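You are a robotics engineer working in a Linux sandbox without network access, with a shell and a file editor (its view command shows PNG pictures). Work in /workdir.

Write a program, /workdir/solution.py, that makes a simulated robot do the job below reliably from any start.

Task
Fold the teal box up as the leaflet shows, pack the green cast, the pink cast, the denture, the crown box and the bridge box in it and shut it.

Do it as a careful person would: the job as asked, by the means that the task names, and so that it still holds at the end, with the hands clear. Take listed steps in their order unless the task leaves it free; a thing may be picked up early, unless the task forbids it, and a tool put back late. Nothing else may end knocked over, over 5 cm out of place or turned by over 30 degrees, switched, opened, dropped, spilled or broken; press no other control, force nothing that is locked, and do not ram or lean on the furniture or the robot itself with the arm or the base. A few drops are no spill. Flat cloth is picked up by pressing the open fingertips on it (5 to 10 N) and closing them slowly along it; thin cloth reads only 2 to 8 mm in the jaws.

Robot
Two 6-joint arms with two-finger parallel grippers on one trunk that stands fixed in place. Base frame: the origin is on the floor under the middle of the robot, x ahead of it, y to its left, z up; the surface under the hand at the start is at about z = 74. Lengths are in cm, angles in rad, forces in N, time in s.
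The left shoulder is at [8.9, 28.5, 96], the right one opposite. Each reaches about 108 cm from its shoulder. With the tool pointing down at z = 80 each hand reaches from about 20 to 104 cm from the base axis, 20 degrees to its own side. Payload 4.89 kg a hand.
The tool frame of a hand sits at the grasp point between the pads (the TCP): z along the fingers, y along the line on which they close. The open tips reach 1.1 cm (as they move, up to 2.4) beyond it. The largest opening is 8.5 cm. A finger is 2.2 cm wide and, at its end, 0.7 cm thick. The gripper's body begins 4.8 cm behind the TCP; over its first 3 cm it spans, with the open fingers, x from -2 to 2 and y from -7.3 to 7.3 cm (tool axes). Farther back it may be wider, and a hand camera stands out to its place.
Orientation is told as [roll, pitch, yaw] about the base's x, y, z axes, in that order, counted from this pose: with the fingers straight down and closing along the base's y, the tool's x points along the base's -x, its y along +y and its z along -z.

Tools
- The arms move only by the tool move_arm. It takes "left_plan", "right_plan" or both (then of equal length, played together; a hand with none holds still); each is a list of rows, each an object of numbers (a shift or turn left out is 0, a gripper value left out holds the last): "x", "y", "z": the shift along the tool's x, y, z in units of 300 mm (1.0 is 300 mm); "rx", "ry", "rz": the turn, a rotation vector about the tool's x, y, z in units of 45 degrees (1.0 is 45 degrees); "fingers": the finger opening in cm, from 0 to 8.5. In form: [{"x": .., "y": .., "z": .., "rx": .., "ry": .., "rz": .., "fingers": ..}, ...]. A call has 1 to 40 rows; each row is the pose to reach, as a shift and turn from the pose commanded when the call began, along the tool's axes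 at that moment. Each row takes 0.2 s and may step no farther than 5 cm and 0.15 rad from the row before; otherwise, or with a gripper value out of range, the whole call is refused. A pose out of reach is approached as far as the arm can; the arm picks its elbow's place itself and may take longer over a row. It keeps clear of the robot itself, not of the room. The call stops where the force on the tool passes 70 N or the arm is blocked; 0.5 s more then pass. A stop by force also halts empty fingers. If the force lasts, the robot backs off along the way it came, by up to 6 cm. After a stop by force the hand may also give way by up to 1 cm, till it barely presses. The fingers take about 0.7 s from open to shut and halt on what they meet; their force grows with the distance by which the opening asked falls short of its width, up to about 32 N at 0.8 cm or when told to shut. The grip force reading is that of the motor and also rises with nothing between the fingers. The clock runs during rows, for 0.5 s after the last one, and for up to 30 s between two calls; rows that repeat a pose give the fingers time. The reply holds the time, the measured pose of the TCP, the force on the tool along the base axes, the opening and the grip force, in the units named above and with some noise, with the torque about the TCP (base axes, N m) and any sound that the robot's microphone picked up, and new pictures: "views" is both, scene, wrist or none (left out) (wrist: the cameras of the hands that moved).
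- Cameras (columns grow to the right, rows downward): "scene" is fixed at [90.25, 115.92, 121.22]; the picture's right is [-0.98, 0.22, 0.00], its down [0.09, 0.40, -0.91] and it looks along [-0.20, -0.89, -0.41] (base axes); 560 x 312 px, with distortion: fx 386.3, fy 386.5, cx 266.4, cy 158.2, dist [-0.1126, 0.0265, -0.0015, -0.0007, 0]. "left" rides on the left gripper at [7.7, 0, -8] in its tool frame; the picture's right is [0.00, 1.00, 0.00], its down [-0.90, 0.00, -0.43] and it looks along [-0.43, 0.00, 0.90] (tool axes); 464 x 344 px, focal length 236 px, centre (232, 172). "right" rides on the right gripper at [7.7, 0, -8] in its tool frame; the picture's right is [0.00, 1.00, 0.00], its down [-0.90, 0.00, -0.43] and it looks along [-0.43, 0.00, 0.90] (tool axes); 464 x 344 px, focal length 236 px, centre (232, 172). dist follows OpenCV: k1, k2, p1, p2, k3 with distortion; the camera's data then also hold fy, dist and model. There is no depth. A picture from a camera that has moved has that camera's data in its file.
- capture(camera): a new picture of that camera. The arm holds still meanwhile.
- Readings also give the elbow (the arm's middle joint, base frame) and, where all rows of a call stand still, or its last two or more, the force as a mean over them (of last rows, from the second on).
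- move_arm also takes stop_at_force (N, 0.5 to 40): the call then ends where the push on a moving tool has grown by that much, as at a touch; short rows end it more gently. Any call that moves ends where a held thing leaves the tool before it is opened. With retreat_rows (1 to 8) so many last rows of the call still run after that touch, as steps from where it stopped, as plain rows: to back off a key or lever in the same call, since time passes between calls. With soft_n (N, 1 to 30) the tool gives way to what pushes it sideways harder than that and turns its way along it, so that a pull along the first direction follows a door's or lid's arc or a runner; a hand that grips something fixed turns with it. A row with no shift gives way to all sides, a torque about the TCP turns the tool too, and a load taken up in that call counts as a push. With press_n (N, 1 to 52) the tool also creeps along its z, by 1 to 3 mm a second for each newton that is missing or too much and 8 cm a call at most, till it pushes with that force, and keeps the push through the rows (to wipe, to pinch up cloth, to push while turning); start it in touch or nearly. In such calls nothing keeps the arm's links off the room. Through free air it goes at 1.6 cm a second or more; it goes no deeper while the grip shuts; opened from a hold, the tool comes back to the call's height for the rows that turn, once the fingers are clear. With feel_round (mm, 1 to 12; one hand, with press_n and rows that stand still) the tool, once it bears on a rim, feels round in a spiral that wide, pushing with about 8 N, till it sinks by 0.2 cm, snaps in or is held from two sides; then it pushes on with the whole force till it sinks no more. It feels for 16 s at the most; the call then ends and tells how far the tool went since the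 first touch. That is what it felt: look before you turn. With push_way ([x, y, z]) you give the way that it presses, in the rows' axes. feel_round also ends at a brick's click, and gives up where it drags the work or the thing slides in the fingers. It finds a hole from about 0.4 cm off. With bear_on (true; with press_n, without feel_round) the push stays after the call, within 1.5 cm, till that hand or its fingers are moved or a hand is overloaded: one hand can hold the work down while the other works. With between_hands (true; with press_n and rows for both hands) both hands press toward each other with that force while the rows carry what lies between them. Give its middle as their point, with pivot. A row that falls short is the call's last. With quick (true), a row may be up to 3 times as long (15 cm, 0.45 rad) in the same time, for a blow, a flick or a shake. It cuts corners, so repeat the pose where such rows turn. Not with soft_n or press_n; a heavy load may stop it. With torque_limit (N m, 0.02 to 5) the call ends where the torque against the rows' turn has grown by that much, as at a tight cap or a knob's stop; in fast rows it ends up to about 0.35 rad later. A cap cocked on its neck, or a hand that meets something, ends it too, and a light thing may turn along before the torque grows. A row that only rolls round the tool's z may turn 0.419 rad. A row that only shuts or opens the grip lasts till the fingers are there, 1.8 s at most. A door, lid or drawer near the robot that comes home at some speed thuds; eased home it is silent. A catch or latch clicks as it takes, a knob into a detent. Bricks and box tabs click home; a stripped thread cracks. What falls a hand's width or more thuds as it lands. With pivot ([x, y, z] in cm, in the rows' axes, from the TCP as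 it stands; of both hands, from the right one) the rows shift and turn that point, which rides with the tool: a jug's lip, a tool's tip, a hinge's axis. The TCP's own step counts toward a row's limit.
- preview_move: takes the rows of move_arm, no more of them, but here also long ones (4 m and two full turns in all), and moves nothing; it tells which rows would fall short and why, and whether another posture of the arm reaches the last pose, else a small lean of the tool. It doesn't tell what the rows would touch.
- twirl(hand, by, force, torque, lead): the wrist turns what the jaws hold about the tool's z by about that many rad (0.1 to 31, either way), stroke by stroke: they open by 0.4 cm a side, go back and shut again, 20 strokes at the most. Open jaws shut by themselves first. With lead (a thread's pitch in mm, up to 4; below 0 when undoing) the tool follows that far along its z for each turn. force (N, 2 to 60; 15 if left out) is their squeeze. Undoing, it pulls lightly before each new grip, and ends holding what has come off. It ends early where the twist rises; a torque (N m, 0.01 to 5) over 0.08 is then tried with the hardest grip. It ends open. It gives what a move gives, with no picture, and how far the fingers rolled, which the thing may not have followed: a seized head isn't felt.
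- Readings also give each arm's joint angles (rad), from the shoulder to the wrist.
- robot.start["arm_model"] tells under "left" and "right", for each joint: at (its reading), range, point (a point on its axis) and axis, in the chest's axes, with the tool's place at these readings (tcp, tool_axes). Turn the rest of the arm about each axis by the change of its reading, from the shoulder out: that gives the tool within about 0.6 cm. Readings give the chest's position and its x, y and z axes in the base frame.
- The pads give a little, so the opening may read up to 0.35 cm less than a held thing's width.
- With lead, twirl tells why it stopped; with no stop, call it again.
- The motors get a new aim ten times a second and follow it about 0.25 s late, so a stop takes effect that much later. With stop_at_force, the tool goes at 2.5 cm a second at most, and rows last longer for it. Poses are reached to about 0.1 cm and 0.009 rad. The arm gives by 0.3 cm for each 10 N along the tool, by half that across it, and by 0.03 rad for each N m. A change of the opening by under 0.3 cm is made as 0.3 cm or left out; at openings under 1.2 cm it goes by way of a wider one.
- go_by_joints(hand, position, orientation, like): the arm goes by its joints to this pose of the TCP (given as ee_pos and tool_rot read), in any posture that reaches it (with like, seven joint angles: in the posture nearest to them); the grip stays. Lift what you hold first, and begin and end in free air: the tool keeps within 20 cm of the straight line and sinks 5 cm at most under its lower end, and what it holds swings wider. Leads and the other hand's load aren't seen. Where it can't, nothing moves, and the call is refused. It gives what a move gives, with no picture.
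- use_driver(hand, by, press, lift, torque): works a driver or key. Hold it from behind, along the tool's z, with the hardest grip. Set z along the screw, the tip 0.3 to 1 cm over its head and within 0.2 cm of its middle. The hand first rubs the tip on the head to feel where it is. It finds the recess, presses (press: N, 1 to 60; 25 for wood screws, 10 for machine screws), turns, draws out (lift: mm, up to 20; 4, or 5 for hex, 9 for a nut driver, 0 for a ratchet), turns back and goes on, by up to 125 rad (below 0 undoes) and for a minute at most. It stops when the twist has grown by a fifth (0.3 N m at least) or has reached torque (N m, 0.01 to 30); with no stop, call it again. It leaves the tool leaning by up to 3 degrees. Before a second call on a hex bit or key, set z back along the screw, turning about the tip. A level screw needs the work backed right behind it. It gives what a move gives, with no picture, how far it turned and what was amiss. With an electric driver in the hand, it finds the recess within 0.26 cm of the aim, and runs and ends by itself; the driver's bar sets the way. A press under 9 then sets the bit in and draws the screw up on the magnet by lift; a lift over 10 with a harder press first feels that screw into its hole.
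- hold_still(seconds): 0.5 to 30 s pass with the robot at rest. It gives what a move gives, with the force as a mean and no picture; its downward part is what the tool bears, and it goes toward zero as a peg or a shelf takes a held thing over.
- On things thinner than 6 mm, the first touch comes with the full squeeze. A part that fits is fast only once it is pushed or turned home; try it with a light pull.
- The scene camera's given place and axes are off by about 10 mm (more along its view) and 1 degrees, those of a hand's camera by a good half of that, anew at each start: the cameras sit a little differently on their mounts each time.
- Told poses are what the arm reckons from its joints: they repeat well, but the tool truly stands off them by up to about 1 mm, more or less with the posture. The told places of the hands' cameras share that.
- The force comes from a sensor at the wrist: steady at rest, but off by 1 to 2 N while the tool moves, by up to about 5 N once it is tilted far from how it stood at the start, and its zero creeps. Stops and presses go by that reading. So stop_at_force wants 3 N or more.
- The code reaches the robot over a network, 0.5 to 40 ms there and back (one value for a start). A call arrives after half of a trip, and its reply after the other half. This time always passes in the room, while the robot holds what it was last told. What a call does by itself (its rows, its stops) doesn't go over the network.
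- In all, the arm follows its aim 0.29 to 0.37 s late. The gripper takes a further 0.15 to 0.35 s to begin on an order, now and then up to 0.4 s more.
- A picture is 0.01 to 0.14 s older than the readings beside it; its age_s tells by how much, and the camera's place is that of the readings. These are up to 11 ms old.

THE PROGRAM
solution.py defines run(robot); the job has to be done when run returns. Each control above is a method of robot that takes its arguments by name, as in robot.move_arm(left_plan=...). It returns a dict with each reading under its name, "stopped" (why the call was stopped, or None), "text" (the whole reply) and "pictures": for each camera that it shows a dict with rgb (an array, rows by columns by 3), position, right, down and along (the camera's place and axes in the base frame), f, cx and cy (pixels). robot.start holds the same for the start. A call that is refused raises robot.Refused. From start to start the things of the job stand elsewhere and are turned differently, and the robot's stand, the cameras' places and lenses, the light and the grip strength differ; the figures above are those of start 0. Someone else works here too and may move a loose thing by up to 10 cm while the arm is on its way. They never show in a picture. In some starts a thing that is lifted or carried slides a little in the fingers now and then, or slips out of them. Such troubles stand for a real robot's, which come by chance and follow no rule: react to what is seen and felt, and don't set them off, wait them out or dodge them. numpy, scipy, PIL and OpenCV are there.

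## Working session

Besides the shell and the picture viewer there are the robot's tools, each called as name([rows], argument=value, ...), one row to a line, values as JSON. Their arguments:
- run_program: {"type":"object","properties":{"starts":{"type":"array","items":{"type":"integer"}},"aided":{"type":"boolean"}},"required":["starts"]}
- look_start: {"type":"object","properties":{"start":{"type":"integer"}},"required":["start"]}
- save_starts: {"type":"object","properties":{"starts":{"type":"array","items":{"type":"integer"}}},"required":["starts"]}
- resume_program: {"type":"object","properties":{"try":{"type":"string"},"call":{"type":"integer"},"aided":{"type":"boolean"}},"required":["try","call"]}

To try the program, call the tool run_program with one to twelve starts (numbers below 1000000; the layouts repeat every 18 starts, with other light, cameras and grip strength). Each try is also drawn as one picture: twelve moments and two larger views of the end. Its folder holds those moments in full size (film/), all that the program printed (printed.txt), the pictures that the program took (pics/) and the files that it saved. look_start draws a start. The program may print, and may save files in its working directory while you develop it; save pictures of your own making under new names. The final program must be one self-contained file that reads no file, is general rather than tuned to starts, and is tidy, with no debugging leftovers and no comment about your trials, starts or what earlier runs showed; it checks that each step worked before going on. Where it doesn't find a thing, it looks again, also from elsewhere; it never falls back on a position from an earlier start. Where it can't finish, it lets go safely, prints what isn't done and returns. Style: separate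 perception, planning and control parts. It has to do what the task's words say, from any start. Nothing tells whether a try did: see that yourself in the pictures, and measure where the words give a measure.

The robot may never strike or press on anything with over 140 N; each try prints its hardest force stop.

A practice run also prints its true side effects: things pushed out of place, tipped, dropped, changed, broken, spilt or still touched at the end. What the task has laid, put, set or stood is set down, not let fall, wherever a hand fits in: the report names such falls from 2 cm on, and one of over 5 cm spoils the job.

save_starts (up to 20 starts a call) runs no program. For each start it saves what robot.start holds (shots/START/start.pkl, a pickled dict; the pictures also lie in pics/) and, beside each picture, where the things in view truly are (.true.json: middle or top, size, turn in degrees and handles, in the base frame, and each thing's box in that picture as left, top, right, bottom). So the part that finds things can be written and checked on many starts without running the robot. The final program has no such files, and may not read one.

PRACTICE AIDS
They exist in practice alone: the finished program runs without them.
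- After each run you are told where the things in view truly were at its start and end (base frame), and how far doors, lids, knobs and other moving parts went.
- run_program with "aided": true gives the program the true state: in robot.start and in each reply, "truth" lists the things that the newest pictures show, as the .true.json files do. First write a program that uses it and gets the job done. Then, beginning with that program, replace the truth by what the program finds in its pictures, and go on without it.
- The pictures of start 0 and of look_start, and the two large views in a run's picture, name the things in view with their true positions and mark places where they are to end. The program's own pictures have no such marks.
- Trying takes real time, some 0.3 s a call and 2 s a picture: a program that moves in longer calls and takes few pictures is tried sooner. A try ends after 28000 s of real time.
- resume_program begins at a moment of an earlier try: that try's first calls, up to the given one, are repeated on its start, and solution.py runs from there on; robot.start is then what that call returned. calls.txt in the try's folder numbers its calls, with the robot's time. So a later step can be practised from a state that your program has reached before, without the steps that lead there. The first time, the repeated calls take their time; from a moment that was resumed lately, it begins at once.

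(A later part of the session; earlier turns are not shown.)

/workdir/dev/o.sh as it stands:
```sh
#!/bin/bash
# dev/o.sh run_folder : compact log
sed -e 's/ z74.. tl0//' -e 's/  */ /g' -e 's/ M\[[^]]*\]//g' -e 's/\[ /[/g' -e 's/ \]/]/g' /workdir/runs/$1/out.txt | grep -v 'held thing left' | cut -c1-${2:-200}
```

```bash
cd /workdir; for d in runs/0[4-7]*_start*; do [ -f $d/out.txt ] && dev/o.sh $(basename $d) 150 | grep -B1 -A1 'MOVED' | sed "s#^#$(basename $d | cut -c1-3,10-) #"; done | grep -v ' --$' | head -150
```

```text
04710 [367 t=759] look box 52.6,12.7,-59.6 err -0.07,0.27,0.3 | true LS=90 RS=90 LFE=90 RFE=90 LBE=86 RBE=86 FW=90 WT=93 IW=86 BW=36 FLAP=53 LW=52 RW=48 | s
04710  MOVED 379 green cast [56. 15.4 75.6] [55.5 16.3 75.6] tilt 0 hand 15
04710  MOVED 379 pink cast [57.7 10.1 75.6] [57. 10.9 75.6] tilt 0 hand 11
04710  MOVED 379 denture [48.6 12.7 75.3] [48. 13.8 75.3] tilt 0 hand 15
04710  MOVED 379 crown box [50.7 18.6 75.4] [50.3 19.7 75.4] tilt 0 hand 16
04710  MOVED 379 bridge box [52.6 7. 75.4] [51.9 8. 75.4] tilt 0 hand 11
04710 [394 t=830] look box 52.3,13.8,-58.4 err -0.08,0.15,0.1 | true LS=90 RS=90 LFE=90 RFE=90 LBE=90 RBE=90 FW=90 WT=93 IW=87 BW=88 LID=91 FLAP=88 LW=88 RW
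048101 [45 t=99] spot denture 1v true 55.7,-3.1,74.0,-20 tilt 0 err -0.10,-0.02,-1 m0.07
048101  MOVED 47 denture [55.7 -3.1 75.] [53.8 4.9 75.] tilt 0 hand 7
048101 [49 t=109] TAKE FAILED 8.51 [0.02 -0. 0.02]
048101 [133 t=265] taken l gap 4.22 intool [-0.65 0.02 3.69] yaw 158 tilt 0
048101  MOVED 134 teal box [53.9 0.2 74.2] [51.5 5.4 74.2] tilt 0 hand 62
048101 [135 t=276] carried l gap 4.16 intool [-0.62 0.02 3.74] yaw 158 tilt 0
048104 [99 t=218] taken l gap 6.45 intool [0.1 0.69 1.88] yaw 71 tilt 0
048104  MOVED 100 teal box [51.9 4.3 74.2] [36.4 1.5 74.1] tilt 0 hand 36
048104  MOVED 101 teal box [36.4 1.5 74.1] [36.9 -0.1 74.2] tilt 0 hand 33
048104 [101 t=228] carried l gap 6.12 intool [0.67 0.27 2.3] yaw 89 tilt 62
048104 [105 t=242] down 1.17
048104  MOVED 107 pink cast [108.8 59.1 76.7] [107. 59. 75.3] tilt 180 hand 12
048104 [108 t=245] spot pink cast 1v true 107.0,59.0,74.0,92 tilt 180 err 0.64,-0.05,-178 m0.16
048109 [37 t=81] spot bridge box 1v true 58.4,2.1,74.0,114 tilt 0 err 0.07,0.15,0 m0.09
048109  MOVED 38 bridge box [58.4 2.1 75.1] [52.5 3.6 75.1] tilt 0 hand 10
048109  MOVED 39 bridge box [52.5 3.6 75.1] [50.7 4. 75.1] tilt 0 hand 8
048109 [41 t=90] TAKE FAILED 6.19 [0.06 0.02 0.02]
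054112 [35 t=72] spot crown box 1v true 50.4,3.0,74.0,-1 tilt 0 err -0.04,-0.04,-0 m0.09
054112  MOVED 36 crown box [50.4 3. 75.1] [49.8 9.1 75.1] tilt 0 hand 10
054112  MOVED 37 crown box [49.8 9.1 75.1] [49.6 11.3 75.1] tilt 0 hand 9
054112 [39 t=81] TAKE FAILED 6.63 [0.03 -0.01 -0.04]
054119 [410 t=879] spot bridge box 1v true 78.1,-29.0,74.0,37 tilt 0 err -0.05,-0.04,0 m0.09
054119  MOVED 412 bridge box [78.1 -29. 75.1] [74.2 -21.5 75.1] tilt 0 hand 9
054119 [414 t=889] TAKE FAILED 6.24 [-0.02 -0.02 0.01]
057107 [25 t=49] spot bridge box 1v true 43.8,5.4,74.0,80 tilt 0 err -0.05,-0.05,1 m0.10
057107  MOVED 26 bridge box [43.8 5.4 75.1] [39.2 1.7 75.1] tilt 0 hand 10
057107 [29 t=58] TAKE FAILED 6.21 [-0. -0.02 0.]
057109 [337 t=728] spot pink cast 1v true 82.0,-11.1,74.0,-75 tilt 0 err -0.03,-0.01,0 m0.07
057109  MOVED 338 pink cast [82. -11.1 75.3] [89.5 -9.5 75.3] tilt 0 hand 11
057109 [341 t=738] TAKE FAILED 7.49 [0.02 0. -0.02]
057117 [86 t=177] spot green cast 1v true 97.1,59.7,74.0,-35 tilt 0 err 0.32,-0.01,0 m0.06
057117  MOVED 87 green cast [97.1 59.7 75.3] [99.2 54. 75.3] tilt 0 hand 9
057117  MOVED 88 green cast [99.2 54. 75.3] [100.9 53.2 75.3] tilt 0 hand 8
057117 [90 t=186] TAKE FAILED 8.47 [0.05 0.03 0.01]
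057121 [111 t=241] taken l gap 5.00 intool [-0.1 -0.13 2.18] yaw -180 tilt 0
057121  MOVED 112 pink cast [89.1 50.6 75.3] [86.6 44.8 75.3] tilt 0 hand 6
057121 [114 t=245] LOST l gap 0.00 intool [3.42 3.03 3.71] yaw 172 tilt 0
057121 [366 t=812] taken r gap 6.25 intool [-1.06 0.04 1.77] yaw -89 tilt 0
057121  MOVED 367 denture [85. -20.9 75.] [74.2 -13.4 75.] tilt 0 hand 7
057121 [369 t=818] LOST r gap 0.00 intool [-3.92 -3.66 4.3] yaw -92 tilt 0
057121 [377 t=830] taken r gap 6.25 intool [-1.07 -0.05 1.75] yaw -91 tilt 0
057121  MOVED 378 denture [74.3 -13.4 75.] [51.2 -2.9 75.3] tilt 0 hand 9
057121 [380 t=839] LOST r gap 0.00 intool [-0.26 -2.49 8.84] yaw -92 tilt 0
057129 [100 t=217] taken l gap 5.04 intool [-0.2 0.16 2.14] yaw -1 tilt 0
057129  MOVED 101 pink cast [89.6 50.5 75.3] [89.2 48.8 75.3] tilt 0 hand 8
057129 [103 t=221] LOST l gap 0.00 intool [-5.05 4.95 3.65] yaw -20 tilt 0
057129 [108 t=226] spot pink cast 1v true 89.2,48.8,74.0,174 tilt 0 err -0.15,-0.19,0 m0.07
057129  MOVED 110 pink cast [89.2 48.8 75.3] [83.3 45.7 75.3] tilt 0 hand 7
057129 [112 t=236] TAKE FAILED 7.49 [0.02 0.02 0.03]
057131 [116 t=253] spot pink cast 1v true 90.3,43.6,74.0,-145 tilt 0 err -0.12,0.02,-0 m0.06
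057131  MOVED 117 pink cast [90.3 43.6 75.3] [86.4 50.2 75.3] tilt 0 hand 11
057131  MOVED 118 pink cast [86.4 50.2 75.3] [85.6 51.7 75.3] tilt 0 hand 11
057131 [120 t=262] TAKE FAILED 8.53 [-0.01 -0.01 -0.02]
057132 [35 t=73] spot bridge box 1v true 48.6,-0.4,74.0,35 tilt 0 err -0.10,-0.10,1 m0.10
057132  MOVED 36 bridge box [48.6 -0.4 75.1] [51.4 4.9 75.1] tilt 0 hand 10
057132  MOVED 37 bridge box [51.4 4.9 75.1] [52.8 7.6 75.1] tilt 0 hand 9
057132 [39 t=83] TAKE FAILED 6.24 [-0.02 0.01 0.06]
057132 [160 t=313] taken l gap 4.49 intool [0.77 0.15 3.45] yaw 27 tilt 0
057132  MOVED 161 green cast [112.7 49.7 75.3] [92.8 43.8 75.3] tilt 0 hand 5
057132  MOVED 162 green cast [92.8 43.8 75.3] [94.4 43.7 75.3] tilt 0 hand 7
057132 [163 t=322] LOST l gap 0.00 intool [2.97 0.23 5.98] yaw 43 tilt 0
057133 [38 t=81] taken r gap 6.24 intool [-1.24 -0. 1.76] yaw -90 tilt 0
057133  MOVED 39 denture [50.2 -5.4 75.] [66.8 -16.8 75.] tilt 0 hand 7
057133 [41 t=89] LOST r gap 0.00 intool [3.73 5.18 3.22] yaw -91 tilt 0
057133 [109 t=228] taken l gap 5.00 intool [0.02 -0.11 2.23] yaw -180 tilt 0
057133  MOVED 110 green cast [88.9 51. 75.3] [87.3 46.2 75.3] tilt 0 hand 5
057133 [112 t=231] LOST l gap 0.00 intool [-2.08 2.57 3.68] yaw 177 tilt 0
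057133 [361 t=772] spot denture 1v true 85.1,-20.9,74.0,124 tilt 0 err 0.04,-0.05,0 m0.06
057133  MOVED 362 denture [85.1 -20.9 75.] [85.7 -14.9 75.] tilt 0 hand 10
057133 [365 t=782] TAKE FAILED 8.52 [-0. -0.07 -0.04]
057134 [99 t=220] taken l gap 5.03 intool [-0.13 0.14 2.19] yaw -0 tilt 0
057134  MOVED 100 green cast [89.5 50.8 75.3] [72.8 7.7 75.6] tilt 0 hand 6
057134 [102 t=226] LOST l gap 0.00 intool [2.35 3.34 3.75] yaw 4 tilt 0
058117 [305 t=649] taken r gap 4.99 intool [0.02 -0.1 2.18] yaw 179 tilt 0
058117  MOVED 307 green cast [55.4 -3.3 82.7] [50.7 0. 75.6] tilt 180 hand 11
058117 DROP green cast d -1.8 at [7.66 -1.03] -> (array([2.57, -3.56, 1.6]), 180)
058117 [333 t=702] taken r gap 5.05 intool [0.06 -0.05 2.15] yaw -1 tilt 0
058117  MOVED 335 pink cast [60.2 -3. 82.7] [67.1 -14.7 75.3] tilt 180 hand 17
058117 DROP pink cast d 0.4 at [9.85 3.15] -> (array([23.44, 3.48, 1.3]), 180)
058117 [362 t=754] taken r gap 6.23 intool [-1.08 -0.07 1.71] yaw -90 tilt 0
058117  MOVED 364 denture [53.9 -5.1 82.4] [52.3 -1. 75.3] tilt 180 hand 10
058117 DROP denture d -0.9 at [8.57 -3.34] -> (array([4.23, -2.66, 1.3]), 180)
058117 [390 t=803] taken r gap 4.21 intool [0. -0. 2.2] yaw 0 tilt 0
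058117  MOVED 392 crown box [54.8 -3.9 82.4] [50.8 -0.5 75.4] tilt 180 hand 11
058117 DROP crown box d -1.4 at [7.98 -1.84] -> (array([3.06, -3.72, 1.4]), 180)
058117 [430 t=877] taken r gap 3.80 intool [0.05 -0.09 2.31] yaw -180 tilt 0
058117  MOVED 432 bridge box [54.3 -7.5 82.5] [52.5 -11.4 75.1] tilt 0 hand 11
058117 DROP bridge box d 1.4 at [10.86 -4.13] -> (array([13.38, -7.61, 1.1]), 0)
058124 [295 t=611] taken r gap 5.00 intool [-0.02 -0.06 2.13] yaw -180 tilt 0
058124  MOVED 297 green cast [55.9 -3.7 82.7] [52.1 1.4 75.6] tilt 180 hand 11
058124 DROP green cast d -1.2 at [8.31 -0.79] -> (array([2. , -1.63, 1.6]), 180)
058124 [323 t=664] taken r gap 5.04 intool [-0.03 0.04 2.21] yaw -0 tilt 0
058124  MOVED 325 pink cast [60.1 -4.8 82.6] [62. -16.9 76.6] tilt 92 hand 15
058124 DROP pink cast d 1.8 at [11.29 2.49] -> (array([22.81, -1.62, 2.6]), 93)
058124 [408 t=800] taken r gap 6.19 intool [-1.17 0.05 1.81] yaw -89 tilt 0
058124  MOVED 410 denture [48.6 -7. 82.3] [41.9 -11.6 75.] tilt 180 hand 11
058124 DROP denture d 0.9 at [7.81 -8.64] -> (array([8.59, -16.79, 1.]), 180)
058124 [435 t=853] taken r gap 4.20 intool [0.19 -0.03 2.19] yaw -180 tilt 0
058124  MOVED 436 pink cast [63. -14.2 76.6] [61.4 -13.9 76.6] tilt 93 hand 13
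058124  MOVED 437 crown box [59.7 -3.4 82.5] [64.7 -2.6 76.1] tilt 90 hand 10
058124 DROP crown box d 0.2 at [9.71 2.93] -> (array([11.51, 7.55, 2.1]), 90)
058124 [459 t=903] spot bridge box 1v true 85.1,-20.9,74.0,-149 tilt 0 err 0.11,-0.14,0 m0.10
058124  MOVED 460 bridge box [85.1 -20.9 75.1] [78.3 -17.6 75.1] tilt 0 hand 11
058124 [463 t=912] TAKE FAILED 6.26 [-0.01 -0.09 -0.02]
058124 [471 t=924] taken r gap 3.81 intool [0.07 0.02 2.3] yaw -0 tilt 0
058124  MOVED 472 pink cast [61.4 -13.9 76.6] [59.4 -14.4 76.6] tilt 93 hand 14
058124  MOVED 473 bridge box [54.1 -4. 82.5] [52.4 -1. 75.4] tilt 180 hand 10
058124 DROP bridge box d -1.6 at [7.79 -2.39] -> (array([4.26, -2.51, 1.4]), 180)
058128 [137 t=265] spot green cast 1v true 107.4,47.9,74.0,115 tilt 0 err -0.13,-0.05,-1 m0.06
058128  MOVED 138 green cast [107.4 47.9 75.3] [105.1 52.4 75.3] tilt 0 hand 7
058128 [139 t=270] TAKE FAILED 8.5 [-1.02 -0.17 1.41]
058128 [343 t=696] taken r gap 5.00 intool [-0.01 -0.04 2.23] yaw -180 tilt 0
058128  MOVED 345 green cast [59.4 -1.1 82.7] [55.9 3.1 75.6] tilt 180 hand 11
058128 DROP green cast d -2.0 at [7.52 3.26] -> (array([2.24, 2.27, 1.6]), 180)
058128 [371 t=748] taken r gap 5.00 intool [0.1 0.05 2.21] yaw -0 tilt 0
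058128  MOVED 373 pink cast [57.1 -5.3 82.6] [59.4 -14.2 75.3] tilt 180 hand 13
058128 DROP pink cast d 0.6 at [10.06 -0.78] -> (array([19. , -3.27, 1.3]), 180)
058128 [398 t=792] taken r gap 6.19 intool [-1.15 0.02 1.79] yaw -91 tilt 0
058128  MOVED 400 denture [56.3 -3.3 82.3] [52.2 -1.3 75.3] tilt 180 hand 10
058128 DROP denture d -1.4 at [8.04 -0.49] -> (array([4.23, -3.12, 1.3]), 180)
058128 [436 t=864] taken r gap 4.23 intool [-0.09 0.02 2.24] yaw -2 tilt 0
058128  MOVED 438 crown box [60.7 -3.3 82.6] [64.1 -4.5 76.1] tilt 90 hand 10
058128 DROP crown box d 0.7 at [10.22 3.17] -> (array([12.91, 5.63, 2.1]), 90)
058128 [463 t=912] taken r gap 3.85 intool [-0.02 -0.01 2.29] yaw 179 tilt 0
058128  MOVED 465 bridge box [55.6 -7.2 82.5] [60.1 -9. 75.9] tilt 90 hand 10
058128 DROP bridge box d 1.7 at [11.11 -3.01] -> (array([14.83, -0.08, 1.9]), 90)
058131 [330 t=697] taken r gap 5.00 intool [0.02 -0.05 2.1] yaw -180 tilt 0
058131  MOVED 332 green cast [58.3 -9.8 82.7] [52.8 -4.8 75.6] tilt 180 hand 12
058131 DROP green cast d -0.0 at [9.4 -2.65] -> (array([2.22, -4.38, 1.6]), 180)
058131 [358 t=750] taken r gap 5.00 intool [0.04 -0.03 2.21] yaw -1 tilt 0
058131  MOVED 360 pink cast [63.5 -6.1 82.6] [60.4 -3.2 75.6] tilt 180 hand 10
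058131 DROP pink cast d -0.2 at [9.22 3.78] -> (array([5.19, 2.79, 1.6]), 180)
058131 [399 t=824] taken r gap 6.19 intool [-1.01 0.01 1.8] yaw -90 tilt 0
058131  MOVED 401 denture [59.7 -10.1 82.3] [62.1 -14.6 75.] tilt 180 hand 10
058131 DROP denture d 1.1 at [10.5 -1.63] -> (array([15.56, -2.24, 1.]), 180)
058131 [426 t=871] taken r gap 4.21 intool [0.08 0.03 2.18] yaw -1 tilt 0
058131  MOVED 428 crown box [62.6 -6.4 82.5] [57.6 -6.7 76.5] tilt 140 hand 10
058131 DROP crown box d -0.3 at [9.14 2.82] -> (array([6.5 , -1.49, 2.5]), 140)
058131 [523 t=1014] taken r gap 3.82 intool [0.04 0.02 2.21] yaw -0 tilt 0
058131  MOVED 525 bridge box [58.1 -11.1 82.5] [59.4 -12.8 75.9] tilt 90 hand 9
058131 DROP bridge box d 1.0 at [10.47 -3.5] -> (array([12.55, -3.45, 1.9]), 90)
058136 [38 t=80] taken r gap 3.80 intool [-0. -0.05 2.34] yaw 180 tilt 0
058136  MOVED 39 bridge box [53.1 3.4 75.1] [56.3 -3.9 75.1] tilt 0 hand 8
```

```bash
cd /workdir; cat dev/src/e_lookout.py
```

```text
class Lookout:
    """Points the hands' cameras and keeps what they have shown."""

    def __init__(self, hands):
        self.hands = hands
        self.mounts = {hand: np.zeros(6) for hand in SIDE}
        self.sightings = []
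        self.box = self.bench = None
        self.things = {}

    def view(self, hand):
        picture = self.hands.picture(hand)
        return View(hand, picture, self.hands.where(hand), self.hands.opening(hand), self.mounts)

    def give_room(self, hand):
        """Takes the other hand out of this one's way."""
        other = OTHER[hand]
        if np.linalg.norm((self.hands.aim[other] - plan_rest(other))[:3, 3]) > 3:
            self.hands.travel(other, plan_rest(other), WIDE_OPEN)

    def views_from(self, hand, tools):
        self.give_room(hand)
        views = []
        for tool in tools:
            self.hands.follow({hand: plan_travel(hand, self.hands.aim[hand], tool, WIDE_OPEN)})
            views.append(self.view(hand))
        return views

    def others(self, name):
        return [thing for thing in self.things.values() if thing.name != name]

    # ---- The scene as a whole ----

    def survey(self):
        """Finds the blank, the table, the leaflet and the things, and how the cameras sit."""
        views = []
        for aside in (0, -1, 1):
            for hand in ("right", "left"):
                views += self.views_from(hand, plan_scan(hand, aside))
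            blank = find_blank(views)
            if blank is None:
                continue
            for hand in SIDE:
                views += self.views_from(hand, plan_blank_views(hand, blank))
            self.box = find_blank(views) or blank
            self.calibrate(views)
            self.bench = Bench(find_table(views, self.box), find_leaflet(views, self.box))
            if self.bench.leaflet is not None:
                break
        if self.box is None:
            raise Failure("the teal blank was not found")
        for name in KINDS:
            if not self.spot(name, views, afresh=True):
                self.search(name)

    def calibrate(self, views):
        self.sightings.append((fit_box(views, self.box), views))
        self.box = calibrate(self.mounts, self.sightings)[-1]

    # ---- The things ----

    def spot(self, name, views, afresh=False):
        """Looks for a thing, unless afresh only where no other one is known; tells whether it was there."""
        known = raised_shapes(self.box) + [thing.corners for thing in self.others(name)
                                           if is_inside(thing, self.box) or not afresh]
        for thing in find_things(views, name, TABLE, known):
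            in_reach = min(stretch(hand, thing.place) for hand in SIDE) < TILTED_REACH + 12
            if thing.misfit < 0.6 and in_reach and clearance(self.bench.top, thing.place) < 2:
                if lies_on(thing, self.box):
                    thing = min(find_things(views, name, TABLE + CARD, known) or [thing],
                                key=lambda other: np.linalg.norm(other.place - thing.place))
                self.things[name] = thing
                return True
        return False

    def search(self, name, afresh=True):
        """Looks round where a thing was last, and then all over the table; what it was mistaken for is sought anew."""
        if name in self.things:
            place = self.things[name].place
            hand = hand_for(place)
            lean = np.interp(stretch(hand, place), (70, 105), (0, 30))
            for distance, twist in ((42, 0), (36, 70), (36, -70)):
                if self.spot(name, self.views_from(hand, [plan_view(hand, place, distance, twist, lean)])):
                    return
        for aside in (-1, 1, 0):
            for hand in ("right", "left"):
                if self.spot(name, self.views_from(hand, plan_scan(hand, aside)), afresh):
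                    for other in self.others(name):
                        if np.linalg.norm(other.place - self.things[name].place) < 2.5:
                            del self.things[other.name]
                            self.search(other.name, afresh=False)
                    return
        raise Failure(f"the {name} was not found")

    # ---- The box ----

    def follow_blank(self, hands, expected):
        views = [self.view(hand) for hand in hands]
        self.box = fit_box(views, search_box(views, expected, 12, 30))

    def standby(self, hand):
        return placed(self.box.frame, [plan_standby(hand, 20 < self.box.lid_slope < 110)])[0]

    def go_to_standby(self):
        for hand in SIDE:
            self.hands.travel(hand, *self.standby(hand))

    def look_at_box(self, ranges):
        """Both cameras look at the box from their standby, and from elsewhere if it isn't there."""
        for _ in range(3):
            views = [self.view(hand) for hand in SIDE]
            before, self.box = self.box, locate_box(views, self.box, ranges)
            if mismatch(views, self.box) > POOR_MATCH:
                views = [view for hand in SIDE for view in self.views_from(hand, plan_blank_views(hand, before))]
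                self.box = locate_box(views, before, ranges)
            elif is_near(self.box.frame, before.frame):
                return
            self.go_to_standby()
        raise Failure("the box was not found")

    def find_box_again(self):
        self.go_to_standby()
        self.look_at_box(LEANING if self.box.angles else {})

    def has_box_stayed(self, view):
        return mismatch([view], self.box) < POOR_MATCH

    def look_into_box(self, hand):
        """Sees where the things in the box lie, and looks for those that aren't there."""
        def look():
            self.give_room(hand)
            self.hands.travel(hand, plan_inside_view(self.hands.aim[hand], self.box), WIDE_OPEN)
            return self.view(hand)

        names = [name for name, thing in self.things.items() if is_inside(thing, self.box)]
        view, before = look(), self.box
        if not self.has_box_stayed(view):
            self.find_box_again()
            for name in names:
                self.things[name] = self.things[name].moved(self.box.frame @ inverse(before.frame))
            view = look()
        for name in names:
            if not self.spot(name, [view]):
                self.search(name)
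```

```bash
cd /workdir; grep -n '^def \|^class \|^# ----' dev/src/b_perception.py dev/src/a_geometry.py dev/src/c_planning.py | cut -d/ -f3- | cut -c1-150
```

```text
b_perception.py:8:def without_cast(rgb, fingers):
b_perception.py:21:class View:
b_perception.py:83:# ---- Fitting outlines ----
b_perception.py:85:def outline_samples(corners, spacing):
b_perception.py:97:def find_steps(view, image, pixels, normals, reach, least):
b_perception.py:110:# ---- The box ----
b_perception.py:116:def box_shapes(box, heights=(0.0, CARD)):
b_perception.py:122:def raised_shapes(box):
b_perception.py:129:class Edges:
b_perception.py:142:def find_box_edges(view, box, reach):
b_perception.py:165:def search_box(views, guess, reach, turn_reach):
b_perception.py:182:def outline_probes(view, box):
b_perception.py:195:def fit_box(views, guess, free=()):
b_perception.py:209:def search_angles(views, box, ranges):
b_perception.py:219:def mismatch(views, box):
b_perception.py:230:def locate_box(views, guess, ranges):
b_perception.py:246:def calibrate(mounts, sightings):
b_perception.py:266:def find_blank(views):
b_perception.py:279:def table_cells(size):
b_perception.py:285:# ---- The table and the leaflet ----
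b_perception.py:288:class Bench:
b_perception.py:297:def table_votes(views, cells, near):
b_perception.py:310:def find_table(views, blank):
b_perception.py:330:def find_leaflet(views, blank):
b_perception.py:351:# ---- The things to pack ----
b_perception.py:357:class Blob:
b_perception.py:364:def with_teeth(view, patch, level, hidden):
b_perception.py:376:def find_blobs(view, hue, level, screens):
b_perception.py:406:def fit_thing(name, blobs, level):
b_perception.py:429:def find_things(views, name, level, screens):
a_geometry.py:28:class Failure(Exception):
a_geometry.py:32:def vec(*values):
a_geometry.py:36:def unit(v):
a_geometry.py:40:def sin(degrees):
a_geometry.py:44:def cos(degrees):
a_geometry.py:48:def wrap(degrees, period=360.0):
a_geometry.py:52:def heading(degrees):
a_geometry.py:56:def bearing(v):
a_geometry.py:60:def rotation_of(vector):
a_geometry.py:64:def turn(axis, degrees):
a_geometry.py:68:def pose(position=(0, 0, 0), rotation=None):
a_geometry.py:76:def flat_pose(x, y, z, yaw):
a_geometry.py:80:def yaw_of(matrix):
a_geometry.py:84:def inverse(matrix):
a_geometry.py:88:def apply(matrix, points):
a_geometry.py:92:def shifted(matrix, shift):
a_geometry.py:96:def at_level(matrix, other):
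a_geometry.py:101:def turn_about(point, axis, degrees):
a_geometry.py:106:def turn_between(a, b):
a_geometry.py:111:def is_near(a, b):
a_geometry.py:115:def blend(a, b, share):
a_geometry.py:120:def steps(first, last, size):
a_geometry.py:125:def grid_of(*axes):
a_geometry.py:129:def both_halves(half):
a_geometry.py:134:def at_height(points, height):
a_geometry.py:138:def hull(points):
a_geometry.py:143:def clearance(outline, points):
a_geometry.py:152:def excess(values, limit):
a_geometry.py:156:# ---- The gripper ----
a_geometry.py:164:def tip_reach(gap):
a_geometry.py:169:def tool_axes(camera, lean=0.0, toward=None):
a_geometry.py:176:def tool_at(point, axes, local):
a_geometry.py:181:def tips_at(point, axes, gap):
a_geometry.py:185:def tips_against(point, normal, axes, gap):
a_geometry.py:194:# ---- The box ----
a_geometry.py:200:class Panel:
a_geometry.py:208:def make_panels():
a_geometry.py:240:def panel_poses(angles):
a_geometry.py:249:def panel_pose(name, angles):
a_geometry.py:254:class Box:
a_geometry.py:275:# ---- The things to pack ----
a_geometry.py:278:class Grip:
a_geometry.py:287:class Kind:
a_geometry.py:296:def solid(*layers):
a_geometry.py:319:class Thing:
c_planning.py:8:def placed(frame, way):
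c_planning.py:12:def beside(waypoint, x, y, z):
c_planning.py:16:def above(waypoint, height):
c_planning.py:20:def backed_off(waypoint, distance):
c_planning.py:24:def half_turned(waypoint):
c_planning.py:28:# ---- Getting about ----
c_planning.py:35:def homeward(hand, point):
c_planning.py:39:def stretch(hand, point):
c_planning.py:43:def hand_for(point):
c_planning.py:48:def posture(hand, tool):
c_planning.py:61:def tool_from_posture(hand, values):
c_planning.py:66:def twist_room(hand, tool):
c_planning.py:72:def plan_swing(hand, start, goal, gap=None):
c_planning.py:79:def plan_travel(hand, start, goal, gap=None):
c_planning.py:90:def plan_view(hand, target, distance, twist=0.0, lean=0.0):
c_planning.py:97:def plan_scan(hand, aside=0.0):
c_planning.py:105:def plan_blank_views(hand, blank):
c_planning.py:112:def plan_inside_view(tool, box):
c_planning.py:117:def plan_rest(hand):
c_planning.py:121:def plan_standby(hand, lid_up=False):
c_planning.py:127:# ---- Picking up a flat panel ----
c_planning.py:133:class Edge:
c_planning.py:145:def side_edge(hand):
c_planning.py:153:def edge_pose(edge, lifter, bearer, lean=0.0):
c_planning.py:168:def plan_bite(edge, bite):
c_planning.py:173:def plan_scoop(edge, bite):
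c_planning.py:185:# ---- Folding ----
c_planning.py:187:def plan_hold(hand, x, y, lean=0.0, toward=None, gap=WIDE_OPEN):
c_planning.py:196:def carry_panel(name, edge, angles, lean, overlap):
c_planning.py:206:def push_panel(name, angles, point, axes, gap):
c_planning.py:212:def plan_side(hand, first, last):
c_planning.py:225:def plan_ear(hand, end, first, last):
c_planning.py:235:def front_angles(total):
c_planning.py:247:def plan_front(first, last, last_lean=SCOOP_LEAN):
c_planning.py:255:def plan_roll(first, last):
c_planning.py:271:def astride_front(gap, height):
c_planning.py:276:def on_wall_top(x, lean=0.0):
c_planning.py:280:def plan_raise_lid(first, last):
c_planning.py:295:def pinch_panel(name, angles, tip, slant, camera, gap):
c_planning.py:303:def pinch_wing(hand, angle, gap=0.0, lid=UPRIGHT):
c_planning.py:308:def pinch_flap(angles, gap=0.0):
c_planning.py:312:def plan_flap(start, first, last):
c_planning.py:319:# ---- Shutting ----
c_planning.py:324:def lid_angles(total):
c_planning.py:328:def plan_sweep(first, last):
c_planning.py:341:def cup_crease(name, lid, place, reach, depth, fold, slant=0.0):
c_planning.py:361:def cup_wing(hand, lid, fold):
c_planning.py:365:def cup_flap(lid, fold):
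c_planning.py:369:def cup_back(lid):
c_planning.py:373:# ---- Where to work, and how to get the blank there ----
c_planning.py:382:def spread(poses, points):
c_planning.py:389:def choose_work_place(bench):
c_planning.py:404:def blank_at(middle, yaw):
c_planning.py:409:def blank_between(a, b, share):
c_planning.py:415:def blank_sweep(route):
c_planning.py:419:def plan_blank_route(blank, goal, bench):
c_planning.py:437:def plan_press_points(blank, goal):
c_planning.py:455:def plan_drag(blank, goal, points):
c_planning.py:461:# ---- Carrying things ----
c_planning.py:468:class Obstacle:
c_planning.py:475:def box_obstacles(box):
c_planning.py:483:def list_obstacles(box, bench, others):
c_planning.py:488:def is_over_obstacle(point, obstacles):
c_planning.py:492:def work_clearance(points, route):
c_planning.py:499:def is_in_the_way(thing, route):
c_planning.py:504:def is_at_hand(thing, box):
c_planning.py:510:def list_spots(route, bench, others):
c_planning.py:520:def choose_parking_spot(hand, route, bench, others):
c_planning.py:530:def choose_near_spot(hand, thing, route, bench, others):
c_planning.py:541:class Transfer:
c_planning.py:552:def crowding(tool, gap, outlines):
c_planning.py:559:def surroundings(box, others):
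c_planning.py:566:def plan_upright_transfer(hand, thing, goals, grips, outlines):
c_planning.py:584:def plan_drawing_in(hand, thing, spot):
c_planning.py:598:def packed_frame(name, box):
c_planning.py:603:def lies_on(thing, box):
c_planning.py:609:def is_inside(thing, box):
c_planning.py:613:def misplacement(thing, box):
c_planning.py:618:def plan_parking(thing, route, bench, others):
c_planning.py:628:def plan_packing(thing, box, others):
c_planning.py:636:def plan_carry(transfer, bench, obstacles):
```

```bash
cd /workdir; sed -n 1,82p dev/src/b_perception.py; sed -n 351,470p dev/src/b_perception.py; sed -n 275,350p dev/src/a_geometry.py
```

```text
# ======================================================================================
# Perception
# ======================================================================================

MOUNT_PLAY = vec(0.5, 0.5, 1.2, 0.6, 0.6, 0.6)


def without_cast(rgb, fingers):
    """A picture with its colour cast taken out; the black fingers tell roughly which colour is grey.

    A channel that is overexposed is taken to be the brightest one.
    """
    smooth = cv2.GaussianBlur(rgb, (0, 0), 2)[::2, ::2]
    colour = np.log((smooth + 8) / (smooth[..., 1:2] + 8))
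    black = np.argsort(np.where(fingers[::2, ::2], smooth[..., 1], np.inf), axis=None)[:1000]
    near = np.linalg.norm(colour - np.median(colour.reshape(-1, 3)[black], axis=0), axis=2) < 0.2
    even = (rgb + 8) / np.exp(np.median(colour[near & (smooth.max(axis=2) < 245)], axis=0)) - 8
    return np.where(rgb < 253, even, even.max(axis=2, keepdims=True))


class View:
    """A picture from a hand's camera."""

    def __init__(self, hand, picture, tool, gap, mounts):
        self.hand, self.mounts = hand, mounts
        self.rgb = np.asarray(picture["rgb"], np.float32)
        self.focal, self.centre = picture["f"], vec(picture["cx"], picture["cy"]) - 0.5
        self.told = pose(picture["position"], np.column_stack([picture[k] for k in ("right", "down", "along")]))
        self.clear = ~self.cover(self._finger_shapes(tool, gap), np.zeros(6))
        self.rgb = without_cast(self.rgb, ~self.clear)
        red, green, blue = self.rgb.transpose(2, 0, 1)
        self.cyan = np.minimum(green, blue + 0.15 * green) - red
        self.teal = (self.cyan > 0.3 * np.maximum(green, blue) + 3) & (green > 0.7 * blue)

    @cached_property
    def tint(self):
        """Each pixel's colour against the table's white, as a complex number: its angle is the hue."""
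        smooth = cv2.GaussianBlur(self.rgb, (0, 0), 0.8)
        red, green, blue = np.log(smooth + 8).transpose(2, 0, 1)
        tint, light = (red - green) + 1j * (green - blue), smooth.max(axis=2)
        white = tint[self.clear & ~self.teal & (light < 250) & (light > 0.7 * np.percentile(light, 90))]
        if len(white) > 1500:
            tint -= np.median(white.real) + 1j * np.median(white.imag)
        return np.where(smooth.min(axis=2) < 240, tint, 0)

    @staticmethod
    def _finger_shapes(tool, gap):
        sections = ((0.6, 1.7, -0.5, 1.3), (-0.8, 1.7, -0.5, 1.9), (-3.6, 1.7, -0.5, 2.0),
                    (-4.2, 2.5, -0.7, 3.6), (-6.5, 2.5, -1.5, 3.6))
        rings = [[(x * half, s * (gap / 2 + y), tip_reach(gap) + z) for x in (-1, 1) for y in (inner, outer)]
                 for s in (-1, 1) for z, half, inner, outer in sections]
        return [apply(tool, rings[k] + rings[k + 1]) for k in range(len(rings) - 1) if (k + 1) % len(sections)]

    def camera(self, mount=None):
        mount = self.mounts[self.hand] if mount is None else mount
        return self.told @ pose(mount[:3], rotation_of(np.radians(mount[3:])))

    def project(self, points, mount=None):
        local = apply(inverse(self.camera(mount)), points)
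        return self.centre + self.focal * local[..., :2] / np.maximum(local[..., 2:], 0.5)

    def trace(self, pixels, height):
        """Where the rays through these pixels reach a height."""
        camera = self.camera()
        flat = (np.asarray(pixels, float) - self.centre) / self.focal
        rays = flat @ camera[:3, :2].T + camera[:3, 2]
        return camera[:3, 3] + rays * (height - camera[2, 3]) / np.minimum(rays[..., 2:], -0.05)

    def cover(self, shapes, mount=None):
        """The pixels that convex shapes, given by their corners, take up."""
        mask = np.zeros(self.rgb.shape[:2], np.uint8)
        for corners in shapes:
            outline = cv2.convexHull(np.round(8 * self.project(corners, mount)).astype(np.int32))
            cv2.fillConvexPoly(mask, outline, 1, shift=3)
        return mask > 0

    def read(self, image, pixels):
        """An image's values at pixels; NaN outside the picture and on the fingers."""
        image = np.where(self.clear, image, np.nan).astype(np.float32)
        return map_coordinates(image, np.moveaxis(pixels[..., ::-1], -1, 0), order=1, cval=np.nan)


# ---- The things to pack ----

COMPASS = np.array([heading(direction)[:2] for direction in range(0, 360, 10)])


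@dataclass(frozen=True)
class Blob:
    """A coloured patch, traced down to a level: how far it reaches in each direction (NaN: hidden)."""
    eye: np.ndarray
    middle: np.ndarray
    extent: np.ndarray


def with_teeth(view, patch, level, hidden):
    """A patch together with the small white parts that stand out along its rim."""
    middle = view.trace(np.argwhere(patch).mean(axis=0)[::-1], level)
    per_cm = view.focal / np.linalg.norm(view.camera()[:3, 3] - middle)
    distance = cv2.distanceTransform((~patch).astype(np.uint8), cv2.DIST_L2, 3) / per_cm
    light = cv2.GaussianBlur(view.rgb[..., 0], (0, 0), 0.8)
    around = cv2.morphologyEx(light, cv2.MORPH_OPEN, np.ones((int(1.1 * per_cm) | 1,) * 2, np.uint8))
    ground = np.percentile(light[(distance > 1.0) & (distance < 1.8)], 75)
    teeth = (distance < 1.0) & (light > 1.03 * ground) & (light > 1.1 * around + 3) & ~hidden & ~view.teal
    return patch | teeth


def find_blobs(view, hue, level, screens):
    """The patches of a hue that have about the size of the things, leaving out some shapes that screen them."""
    hidden = ~view.clear | view.cover(screens)
    coloured = (np.abs(view.tint) > 0.11) & (np.abs(wrap(np.angle(view.tint, deg=True) - hue)) < 24) & ~hidden
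    coloured = cv2.morphologyEx(coloured.astype(np.uint8), cv2.MORPH_CLOSE, np.ones((3, 3), np.uint8))
    doubtful = binary_dilation(hidden, iterations=3, border_value=1)

    def outlines(mask):
        contours = cv2.findContours(mask, cv2.RETR_EXTERNAL, cv2.CHAIN_APPROX_NONE)[0]
        return [cv2.convexHull(contour) for contour in contours
                if len(contour) > 30 and 2.5 < np.ptp(view.trace(contour[:, 0], level), axis=0).max() < 13]

    joined, blobs = np.zeros_like(coloured), []
    for outline in outlines(coloured):
        cv2.fillConvexPoly(joined, outline, 1)
    for outline in outlines(joined):
        patch = cv2.fillConvexPoly(np.zeros_like(coloured), outline, 1) > 0
        if abs(wrap(np.angle(view.tint[patch & ~view.teal & ~hidden].sum(), deg=True) - hue)) > 19:
            continue
        pixels = np.argwhere(with_teeth(view, patch, level, doubtful) if hue == RED else patch)[:, ::-1]
        points = view.trace(pixels, level)[:, :2]
        reach = points @ COMPASS.T
        column, row = pixels[reach.argmax(axis=0)].T
        extent = reach.max(axis=0)
        if (extent + np.roll(extent, len(COMPASS) // 2)).min() > 2 and doubtful[row, column].mean() < 0.45:
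            blobs.append(Blob(view.camera()[:3, 3], (points.min(axis=0) + points.max(axis=0)) / 2,
                              np.where(doubtful[row, column], np.nan, extent)))
    return blobs


def fit_thing(name, blobs, level):
    """The place and turn at which a thing's outline agrees best with its blobs."""
    kind, yaws = KINDS[name], np.arange(0, KINDS[name].symmetry, 1.5)
    turned = (kind.corners[:, :2] @ (1, 1j)) * np.exp(1j * np.radians(yaws))[:, None]
    turned = np.dstack([turned.real, turned.imag])
    seen = np.concatenate([blob.extent for blob in blobs])
    known = np.isfinite(seen)
    terms = np.tile(np.column_stack([COMPASS, np.ones(len(COMPASS))]), (len(blobs), 1))[known]
    places = np.tile(blobs[0].middle, (len(yaws), 1))
    for _ in range(3):
        expected = []
        for blob in blobs:
            scale = (blob.eye[2] - level) / (blob.eye[2] - level - kind.corners[:, 2:])
            cast = blob.eye[:2] + (places[:, None] + turned - blob.eye[:2]) * scale
            expected.append((cast @ COMPASS.T).max(axis=1))
        gaps = (seen - np.hstack(expected))[:, known]
        change = gaps @ np.linalg.pinv(terms).T
        places += change[:, :2]
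    misfits = np.hypot((gaps - change @ terms.T).std(axis=1), 0.4 * change[:, 2])
    best = misfits.argmin()
    return Thing(name, *places[best], level, yaws[best], misfits[best])


def find_things(views, name, level, screens):
    """All sightings of a thing, the most convincing first; things of one hue are told by their outlines."""
    hue, groups = KINDS[name].hue, []

    def best_fit(blobs):
        return min((fit_thing(rival, blobs, level) for rival, kind in KINDS.items() if kind.hue == hue),
                   key=lambda thing: thing.misfit)

    sightings = [(best_fit([blob]), blob) for view in views for blob in find_blobs(view, hue, level, screens)]
    for thing, blob in sorted(sightings, key=lambda pair: pair[0].misfit):
        group = next((g for first, g in groups if np.linalg.norm(first.place - thing.place) < 2.5), None)
        if group is None:
            groups.append((thing, [blob]))
        elif thing.misfit < 0.3:
            group.append(blob)
    things = [best_fit(group) for _, group in groups]
    return sorted((thing for thing in things if thing.name == name), key=lambda thing: thing.misfit)
# ---- The things to pack ----

@dataclass(frozen=True)
class Grip:
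    """How a thing is held: the direction of closing and the fingertips' place, in its own frame."""
    across: float
    offset: float
    width: float
    height: float


@dataclass(frozen=True)
class Kind:
    """A thing's colour, corners and grips, and its place in the box, which suits the first grip."""
    hue: float
    corners: np.ndarray
    symmetry: int
    grips: tuple
    place: tuple


def solid(*layers):
    return np.vstack([at_height(both_halves(half), z) for heights, half in layers for z in heights])


CAST = solid(((0.0, 1.0), [(2.4, 2.9), (3.3, 1.3), (2.07, -2.1), (0.0, -2.9)]),
             ((1.9,), [(3.05, 2.6), (3.05, 1.5), (2.2, -1.3), (0.8, -2.5)]),
             ((2.5,), [(2.7, 2.3), (2.7, 1.2), (2.0, -1.1), (0.7, -2.2)]))
DENTURE = solid(((0.3, 0.8), [(3.1, 2.8), (3.25, 2.15), (2.7, -0.5), (1.85, -1.9), (0.65, -2.7)]),
                ((1.8,), [(2.7, 2.1), (2.65, 0.9), (2.2, -0.5), (1.6, -1.45), (0.45, -2.25)]))
CAST_GRIPS = (Grip(90, 0.0, 5.0, 1.35), Grip(0, 1.2, 6.6, 0.6))
RED = -12
KINDS = {
    "green cast": Kind(125, CAST, 360, CAST_GRIPS, (-1.1, 4.2, 110)),
    "pink cast": Kind(27, CAST, 360, CAST_GRIPS, (4.7, 2.7, -21)),
    "denture": Kind(RED, DENTURE, 360, (Grip(0, 1.2, 6.25, 0.9), Grip(90, 0.0, 5.5, 0.5)), (-2.55, -3.7, 180)),
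    "crown box": Kind(RED, solid(((0.0, 2.2), [(2.1, 2.1), (2.1, -2.1)])), 90,
                      (Grip(0, 0.0, 4.2, 1.1),), (-6.45, 1.2, 90)),
    "bridge box": Kind(238, solid(((0.0, 2.2), [(2.9, 1.9), (2.9, -1.9)])), 180,
                       (Grip(90, 0.0, 3.8, 1.1), Grip(0, 0.0, 5.8, 0.6)), (4.35, -3.5, -90)),
}


@dataclass(frozen=True)
class Thing:
    """Where a thing stands, and by how much its outline differed from the pictures."""
    name: str
    x: float
    y: float
    z: float
    yaw: float
    misfit: float = 0.0

    @property
    def frame(self):
        return flat_pose(self.x, self.y, self.z, self.yaw)

    @property
    def place(self):
        return vec(self.x, self.y, self.z)

    @property
    def corners(self):
        return apply(self.frame, KINDS[self.name].corners)

    def motion_to(self, other):
        """The least motion that brings this thing to where another sighting shows it."""
        yaw = self.yaw + wrap(other.yaw - self.yaw, KINDS[self.name].symmetry)
        return replace(other, yaw=yaw).frame @ inverse(self.frame)

    def moved(self, motion):
        frame = motion @ self.frame
        return Thing(self.name, *frame[:3, 3], yaw_of(frame))
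```

```bash
cd /workdir; sed -n 461,680p dev/src/c_planning.py; sed -n 1,27p dev/src/a_geometry.py; sed -n 156,193p dev/src/a_geometry.py
```

```text
# ---- Carrying things ----

THING_RADIUS = 3.7
TILTED_REACH = 104.0


@dataclass(frozen=True)
class Obstacle:
    """What a carried thing has to pass over, if it comes nearer to it than the margin."""
    outline: np.ndarray
    height: float
    margin: float


def box_obstacles(box):
    if not box.angles:
        return [Obstacle(hull(apply(box.frame, BLANK_RIM)), CARD, 6.0)]
    body, lid = (hull(apply(box.frame, at_height(both_halves([(x, near), (x, far)]), 0.0)))
                 for x, near, far in ((9.8, -8.3, 14), (13, 17, 33)))
    return [Obstacle(body, 5.9, 7.0), Obstacle(lid, 23.0, 10.5)]


def list_obstacles(box, bench, others):
    leaflet = [] if bench.leaflet is None else [Obstacle(bench.leaflet, 45.0, 5.0)]
    return box_obstacles(box) + leaflet + [Obstacle(hull(thing.corners), 2.6, 6.5) for thing in others]


def is_over_obstacle(point, obstacles):
    return any(o.height > CARD and clearance(o.outline, point) < o.margin for o in obstacles)


def work_clearance(points, route):
    """How far points keep from where the blank is going to be and from the hands that fold it."""
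    room = hull(apply(route[-1].frame, np.vstack([BLANK_RIM * 1.15, at_height([(21, -3), (21, 3)], 0.0)])))
    return np.min([clearance(room, points)]
                  + [clearance(hull(apply(box.frame, BLANK_RIM)), points) for box in blank_sweep(route)], axis=0)


def is_in_the_way(thing, route):
    now = clearance(hull(apply(route[0].frame, BLANK_RIM)), thing.place) if len(route) > 1 else np.inf
    return work_clearance(thing.place, route) < min(THING_RADIUS + 1, now - 0.3)


def is_at_hand(thing, box):
    """Whether the right hand can bring a thing to the box without passing the lid."""
    x, y, _ = apply(inverse(box.frame), thing.place)
    return stretch("right", thing.place) < UPRIGHT_REACH and (x > 15 or y < 10)


def list_spots(route, bench, others):
    """Spots on the table, and for each a measure of the room that a thing would lack there."""
    spots = at_height(grid_of(steps(25, 110, 1.0), steps(-60, 70, 1.0)), TABLE)
    spots = spots[clearance(bench.top, spots) < -THING_RADIUS]
    lacks = [excess(clearance(bench.top, spots), -7), excess(8, bench.from_leaflet(spots)),
             2 * excess(THING_RADIUS + 2, work_clearance(spots, route))]
    lacks += [excess(11, np.linalg.norm(spots - thing.place, axis=1)) for thing in others]
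    return spots, 10 * np.sum(np.square(lacks), axis=0)


def choose_parking_spot(hand, route, bench, others):
    """A free spot to the right of the box; the right hand leaves the nearer ones to the left hand."""
    spots, cost = list_spots(route, bench, others)
    left, right = (stretch(side, spots) for side in SIDE)
    cost += 10 * (excess(right, UPRIGHT_REACH - 5) ** 2 + excess(38, right) ** 2
                  + excess(20, apply(inverse(route[-1].frame), spots)[:, 0]) ** 2)
    cost += left + 100 * excess(left, UPRIGHT_REACH) ** 2 if hand == "left" else np.abs(left - 101)
    return spots[cost.argmin()]


def choose_near_spot(hand, thing, route, bench, others):
    """The free spot next to a far thing that a hand reaches with its fingers upright."""
    spots, cost = list_spots(route, bench, others)
    under_the_hand = spots + 9 * homeward(hand, spots) / stretch(hand, spots)[:, None]
    for other in others:
        cost += 10 * excess(11, np.linalg.norm(under_the_hand - other.place, axis=1)) ** 2
    cost += np.linalg.norm(spots - thing.place, axis=1) + 8 * excess(stretch(hand, spots), UPRIGHT_REACH - 3)
    return spots[cost.argmin()]


@dataclass(frozen=True)
class Transfer:
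    """The tool poses at which a hand takes a thing and sets it down, and the width it should feel."""
    hand: str
    take: np.ndarray
    leave: np.ndarray
    width: float
    play: float = 2.4
    tolerance: float = 0.9
    lift: float = 1.5


def crowding(tool, gap, outlines):
    """How far the open fingers would cut into some outlines."""
    across = np.outer((-1, 1), (gap / 2, gap / 2 + 1.1)).ravel()
    fingers = apply(tool, at_height(grid_of((-FINGER_HALF_WIDTH, 0, FINGER_HALF_WIDTH), across), 0))
    return sum(excess(0.1, clearance(outline, fingers).min()) for outline in outlines)


def surroundings(box, others):
    """The outlines of what stands in the way of the fingers: other things and the box's walls."""
    walls = [hull(apply(box.frame, at_height(grid_of(x, y), 0.0))) for x, y in (
        ((-10.5, -9.3), (-9, 9)), ((9.3, 10.5), (-9, 9)), ((-10, 10), (-9, -7.2)), ((-10, 10), (7.7, 9)))]
    return [hull(thing.corners) for thing in others] + (walls if box.angles else [])


def plan_upright_transfer(hand, thing, goals, grips, outlines):
    """The easiest way to bring a thing to one of some frames with the fingers upright, or None."""
    options = []
    for grip in grips:
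        for spin in range(0, 360, KINDS[thing.name].symmetry):
            for camera in (-90, 90):
                local = tips_at(vec(0, grip.offset, grip.height), tool_axes(heading(grip.across + camera)), grip.width)
                take = thing.frame @ flat_pose(0, 0, 0, spin) @ local
                play = 2.4 if crowding(take, grip.width + 3, outlines) == 0 else 1.0
                crowded = crowding(take, grip.width + play, outlines)
                for rank, goal in enumerate(goals):
                    room = min(twist_room(hand, take), twist_room(hand, goal @ local))
                    if room > 0 and crowded < 0.6:
                        cost = 200 * crowded + 40 * (rank + grips.index(grip)) - min(room, 90)
                        options.append((cost, Transfer(hand, take, goal @ local, grip.width, play)))
    return min(options, key=lambda option: option[0])[1] if options else None


def plan_drawing_in(hand, thing, spot):
    """The hand, stretched out with its camera on top, draws a far thing in along the table."""
    farthest = max(stretch(hand, thing.place), stretch(hand, spot))
    lean = np.interp(farthest, (UPRIGHT_REACH, TILTED_REACH), (30, 52))
    short = min(excess(stretch(hand, thing.place), TILTED_REACH + 1), 1.5)

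    def grasp(point):
        home = unit(homeward(hand, point))
        axes = tool_axes(turn(Z, -SIDE[hand] * 176) @ home, lean, home)
        return tips_at(point + (short - 0.4) * home + (0.4 + FINGER_HALF_WIDTH * sin(lean)) * Z, axes, 6.0)

    return Transfer(hand, grasp(thing.place), grasp(spot), 6.1, tolerance=2.6, lift=0.25)


def packed_frame(name, box):
    x, y, yaw = KINDS[name].place
    return box.frame @ flat_pose(x, y, CARD, yaw)


def lies_on(thing, box):
    """Whether a thing stands on the card rather than on the table."""
    on_blank = not box.angles and clearance(hull(apply(box.frame, BLANK_RIM)), thing.place) < 0
    return on_blank or is_inside(thing, box)


def is_inside(thing, box):
    return bool(box.angles) and np.all(np.abs(apply(inverse(box.frame), thing.place)[:2]) < (9.5, 8.0))


def misplacement(thing, box):
    """How far a thing's outline sticks out of the one it is to have in the box."""
    return clearance(hull(apply(packed_frame(thing.name, box), KINDS[thing.name].corners)), thing.corners).max()


def plan_parking(thing, route, bench, others):
    """A transfer to a free spot, if possible turned as the thing is to lie in the box; a far thing is drawn in."""
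    hand = hand_for(thing.place)
    if stretch(hand, thing.place) > UPRIGHT_REACH:
        return plan_drawing_in(hand, thing, choose_near_spot(hand, thing, route, bench, others))
    spot, yaw = choose_parking_spot(hand, route, bench, others), yaw_of(packed_frame(thing.name, route[-1]))
    goals = [flat_pose(*spot, yaw + change) for change in (0, 50, -50)]
    return plan_upright_transfer(hand, thing, goals, KINDS[thing.name].grips, surroundings(route[0], others))


def plan_packing(thing, box, others):
    """The transfer to a thing's place in the box; None if it has to be set down elsewhere first."""
    if not is_at_hand(thing, box):
        return None
    return plan_upright_transfer("right", thing, [packed_frame(thing.name, box)], KINDS[thing.name].grips[:1],
                                 surroundings(box, others))


def plan_carry(transfer, bench, obstacles):
    """A low way over the table from where a thing is taken to above where it is set down."""
    first, last = transfer.take[:3, 3], transfer.leave[:3, 3]

    def track(via):
        points = np.vstack([np.linspace(a, b, 1 + int(np.linalg.norm(b - a) / 2.5), endpoint=False)
                            for a, b in ((first, via), (via, last))] + [last])
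        heights = np.max([np.where(clearance(o.outline, points) < o.margin, o.height, 0) for o in obstacles], axis=0)
        heights = maximum_filter1d(heights, 3)
        return points, heights + np.where(heights > 0, max(transfer.lift, 1.5), transfer.lift)

    def cost(via):
        points, heights = track(via)
        lengths = np.linalg.norm(np.diff(points, axis=0), axis=1)
        risks = 1 + 0.05 * heights ** 2 + excess(clearance(bench.top, points), -6) ** 2
        return lengths @ risks[1:] + excess(stretch(transfer.hand, via), stretch(transfer.hand, first)) ** 2

    middle = (first + last) / 2
    points, heights = track(min(middle + at_height(grid_of(steps(-30, 30, 5), steps(-30, 30, 5)), 0.0), key=cost))
    travelled = np.cumsum(np.linalg.norm(np.diff(points, axis=0, prepend=points[:1]), axis=1))
    a, b = posture(transfer.hand, transfer.take), posture(transfer.hand, transfer.leave)
    floor = min(first[2], last[2])
    way = [tool_from_posture(transfer.hand, np.concatenate([point[:2], [floor + height], (a + share * (b - a))[3:]]))
           for point, height, share in zip(points, heights, travelled / max(travelled[-1], 1e-6))]
    return [(tool, None) for tool in way]
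"""Fold a mailer box from its flat blank, pack five dental things in it and shut it.

Lengths are in cm, forces in N and angles in degrees unless a name says otherwise.
Poses are 4 x 4 matrices.  The box frame lies on the table under the middle of the box's floor,
with x toward its right side, y toward its lid and z up.
"""
import re
from dataclasses import dataclass, field, replace
from functools import cached_property

import cv2
import numpy as np
from scipy.ndimage import binary_dilation, distance_transform_edt, label, map_coordinates, maximum_filter1d
from scipy.optimize import least_squares
from scipy.spatial.transform import Rotation

# ======================================================================================
# Geometry
# ======================================================================================

X, Y, Z = np.eye(3)
SIDE = {"left": -1, "right": 1}
OTHER = {"left": "right", "right": "left"}
ARM_BASE = {"left": np.array([6.0, 42.0, 0.0]), "right": np.array([6.0, -42.0, 0.0])}
TABLE = 74.0


# ---- The gripper ----

WIDE_OPEN = 8.5
FINGER_HALF_WIDTH = 1.1
PAD_THICKNESS = 0.7
CAMERA_PLACE = vec(7.7, 0, -8)


def tip_reach(gap):
    """How far the fingertips reach beyond the TCP; they swing forward as they close."""
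    return np.sqrt(5.75 ** 2 - (gap / 2 - 0.55) ** 2) - 3.3


def tool_axes(camera, lean=0.0, toward=None):
    """Fingers down, the camera on the given side, the wrist leaning toward a level direction."""
    x = unit(camera)
    upright = np.column_stack([x, np.cross(-Z, x), -Z])
    return turn(np.cross(Z, x if toward is None else toward), lean) @ upright


def tool_at(point, axes, local):
    """The tool pose that puts a point given in the tool frame at a place."""
    return pose(np.asarray(point, float) - axes @ np.asarray(local, float), axes)


def tips_at(point, axes, gap):
    return tool_at(point, axes, (0, 0, tip_reach(gap)))


def tips_against(point, normal, axes, gap):
    """The tool pose in which the fingertips just touch a plane, their middle facing the point."""
    corners = np.array([(x * FINGER_HALF_WIDTH, y * (gap / 2 + back), -rise)
                        for x in (-1, 1) for y in (-1, 1)
                        for back, rise in ((PAD_THICKNESS, 0.0), (1.2, 0.7))])
    stand_off = np.max(-(corners @ axes.T) @ normal)
    return tips_at(np.asarray(point, float) + stand_off * normal, axes, gap)
```

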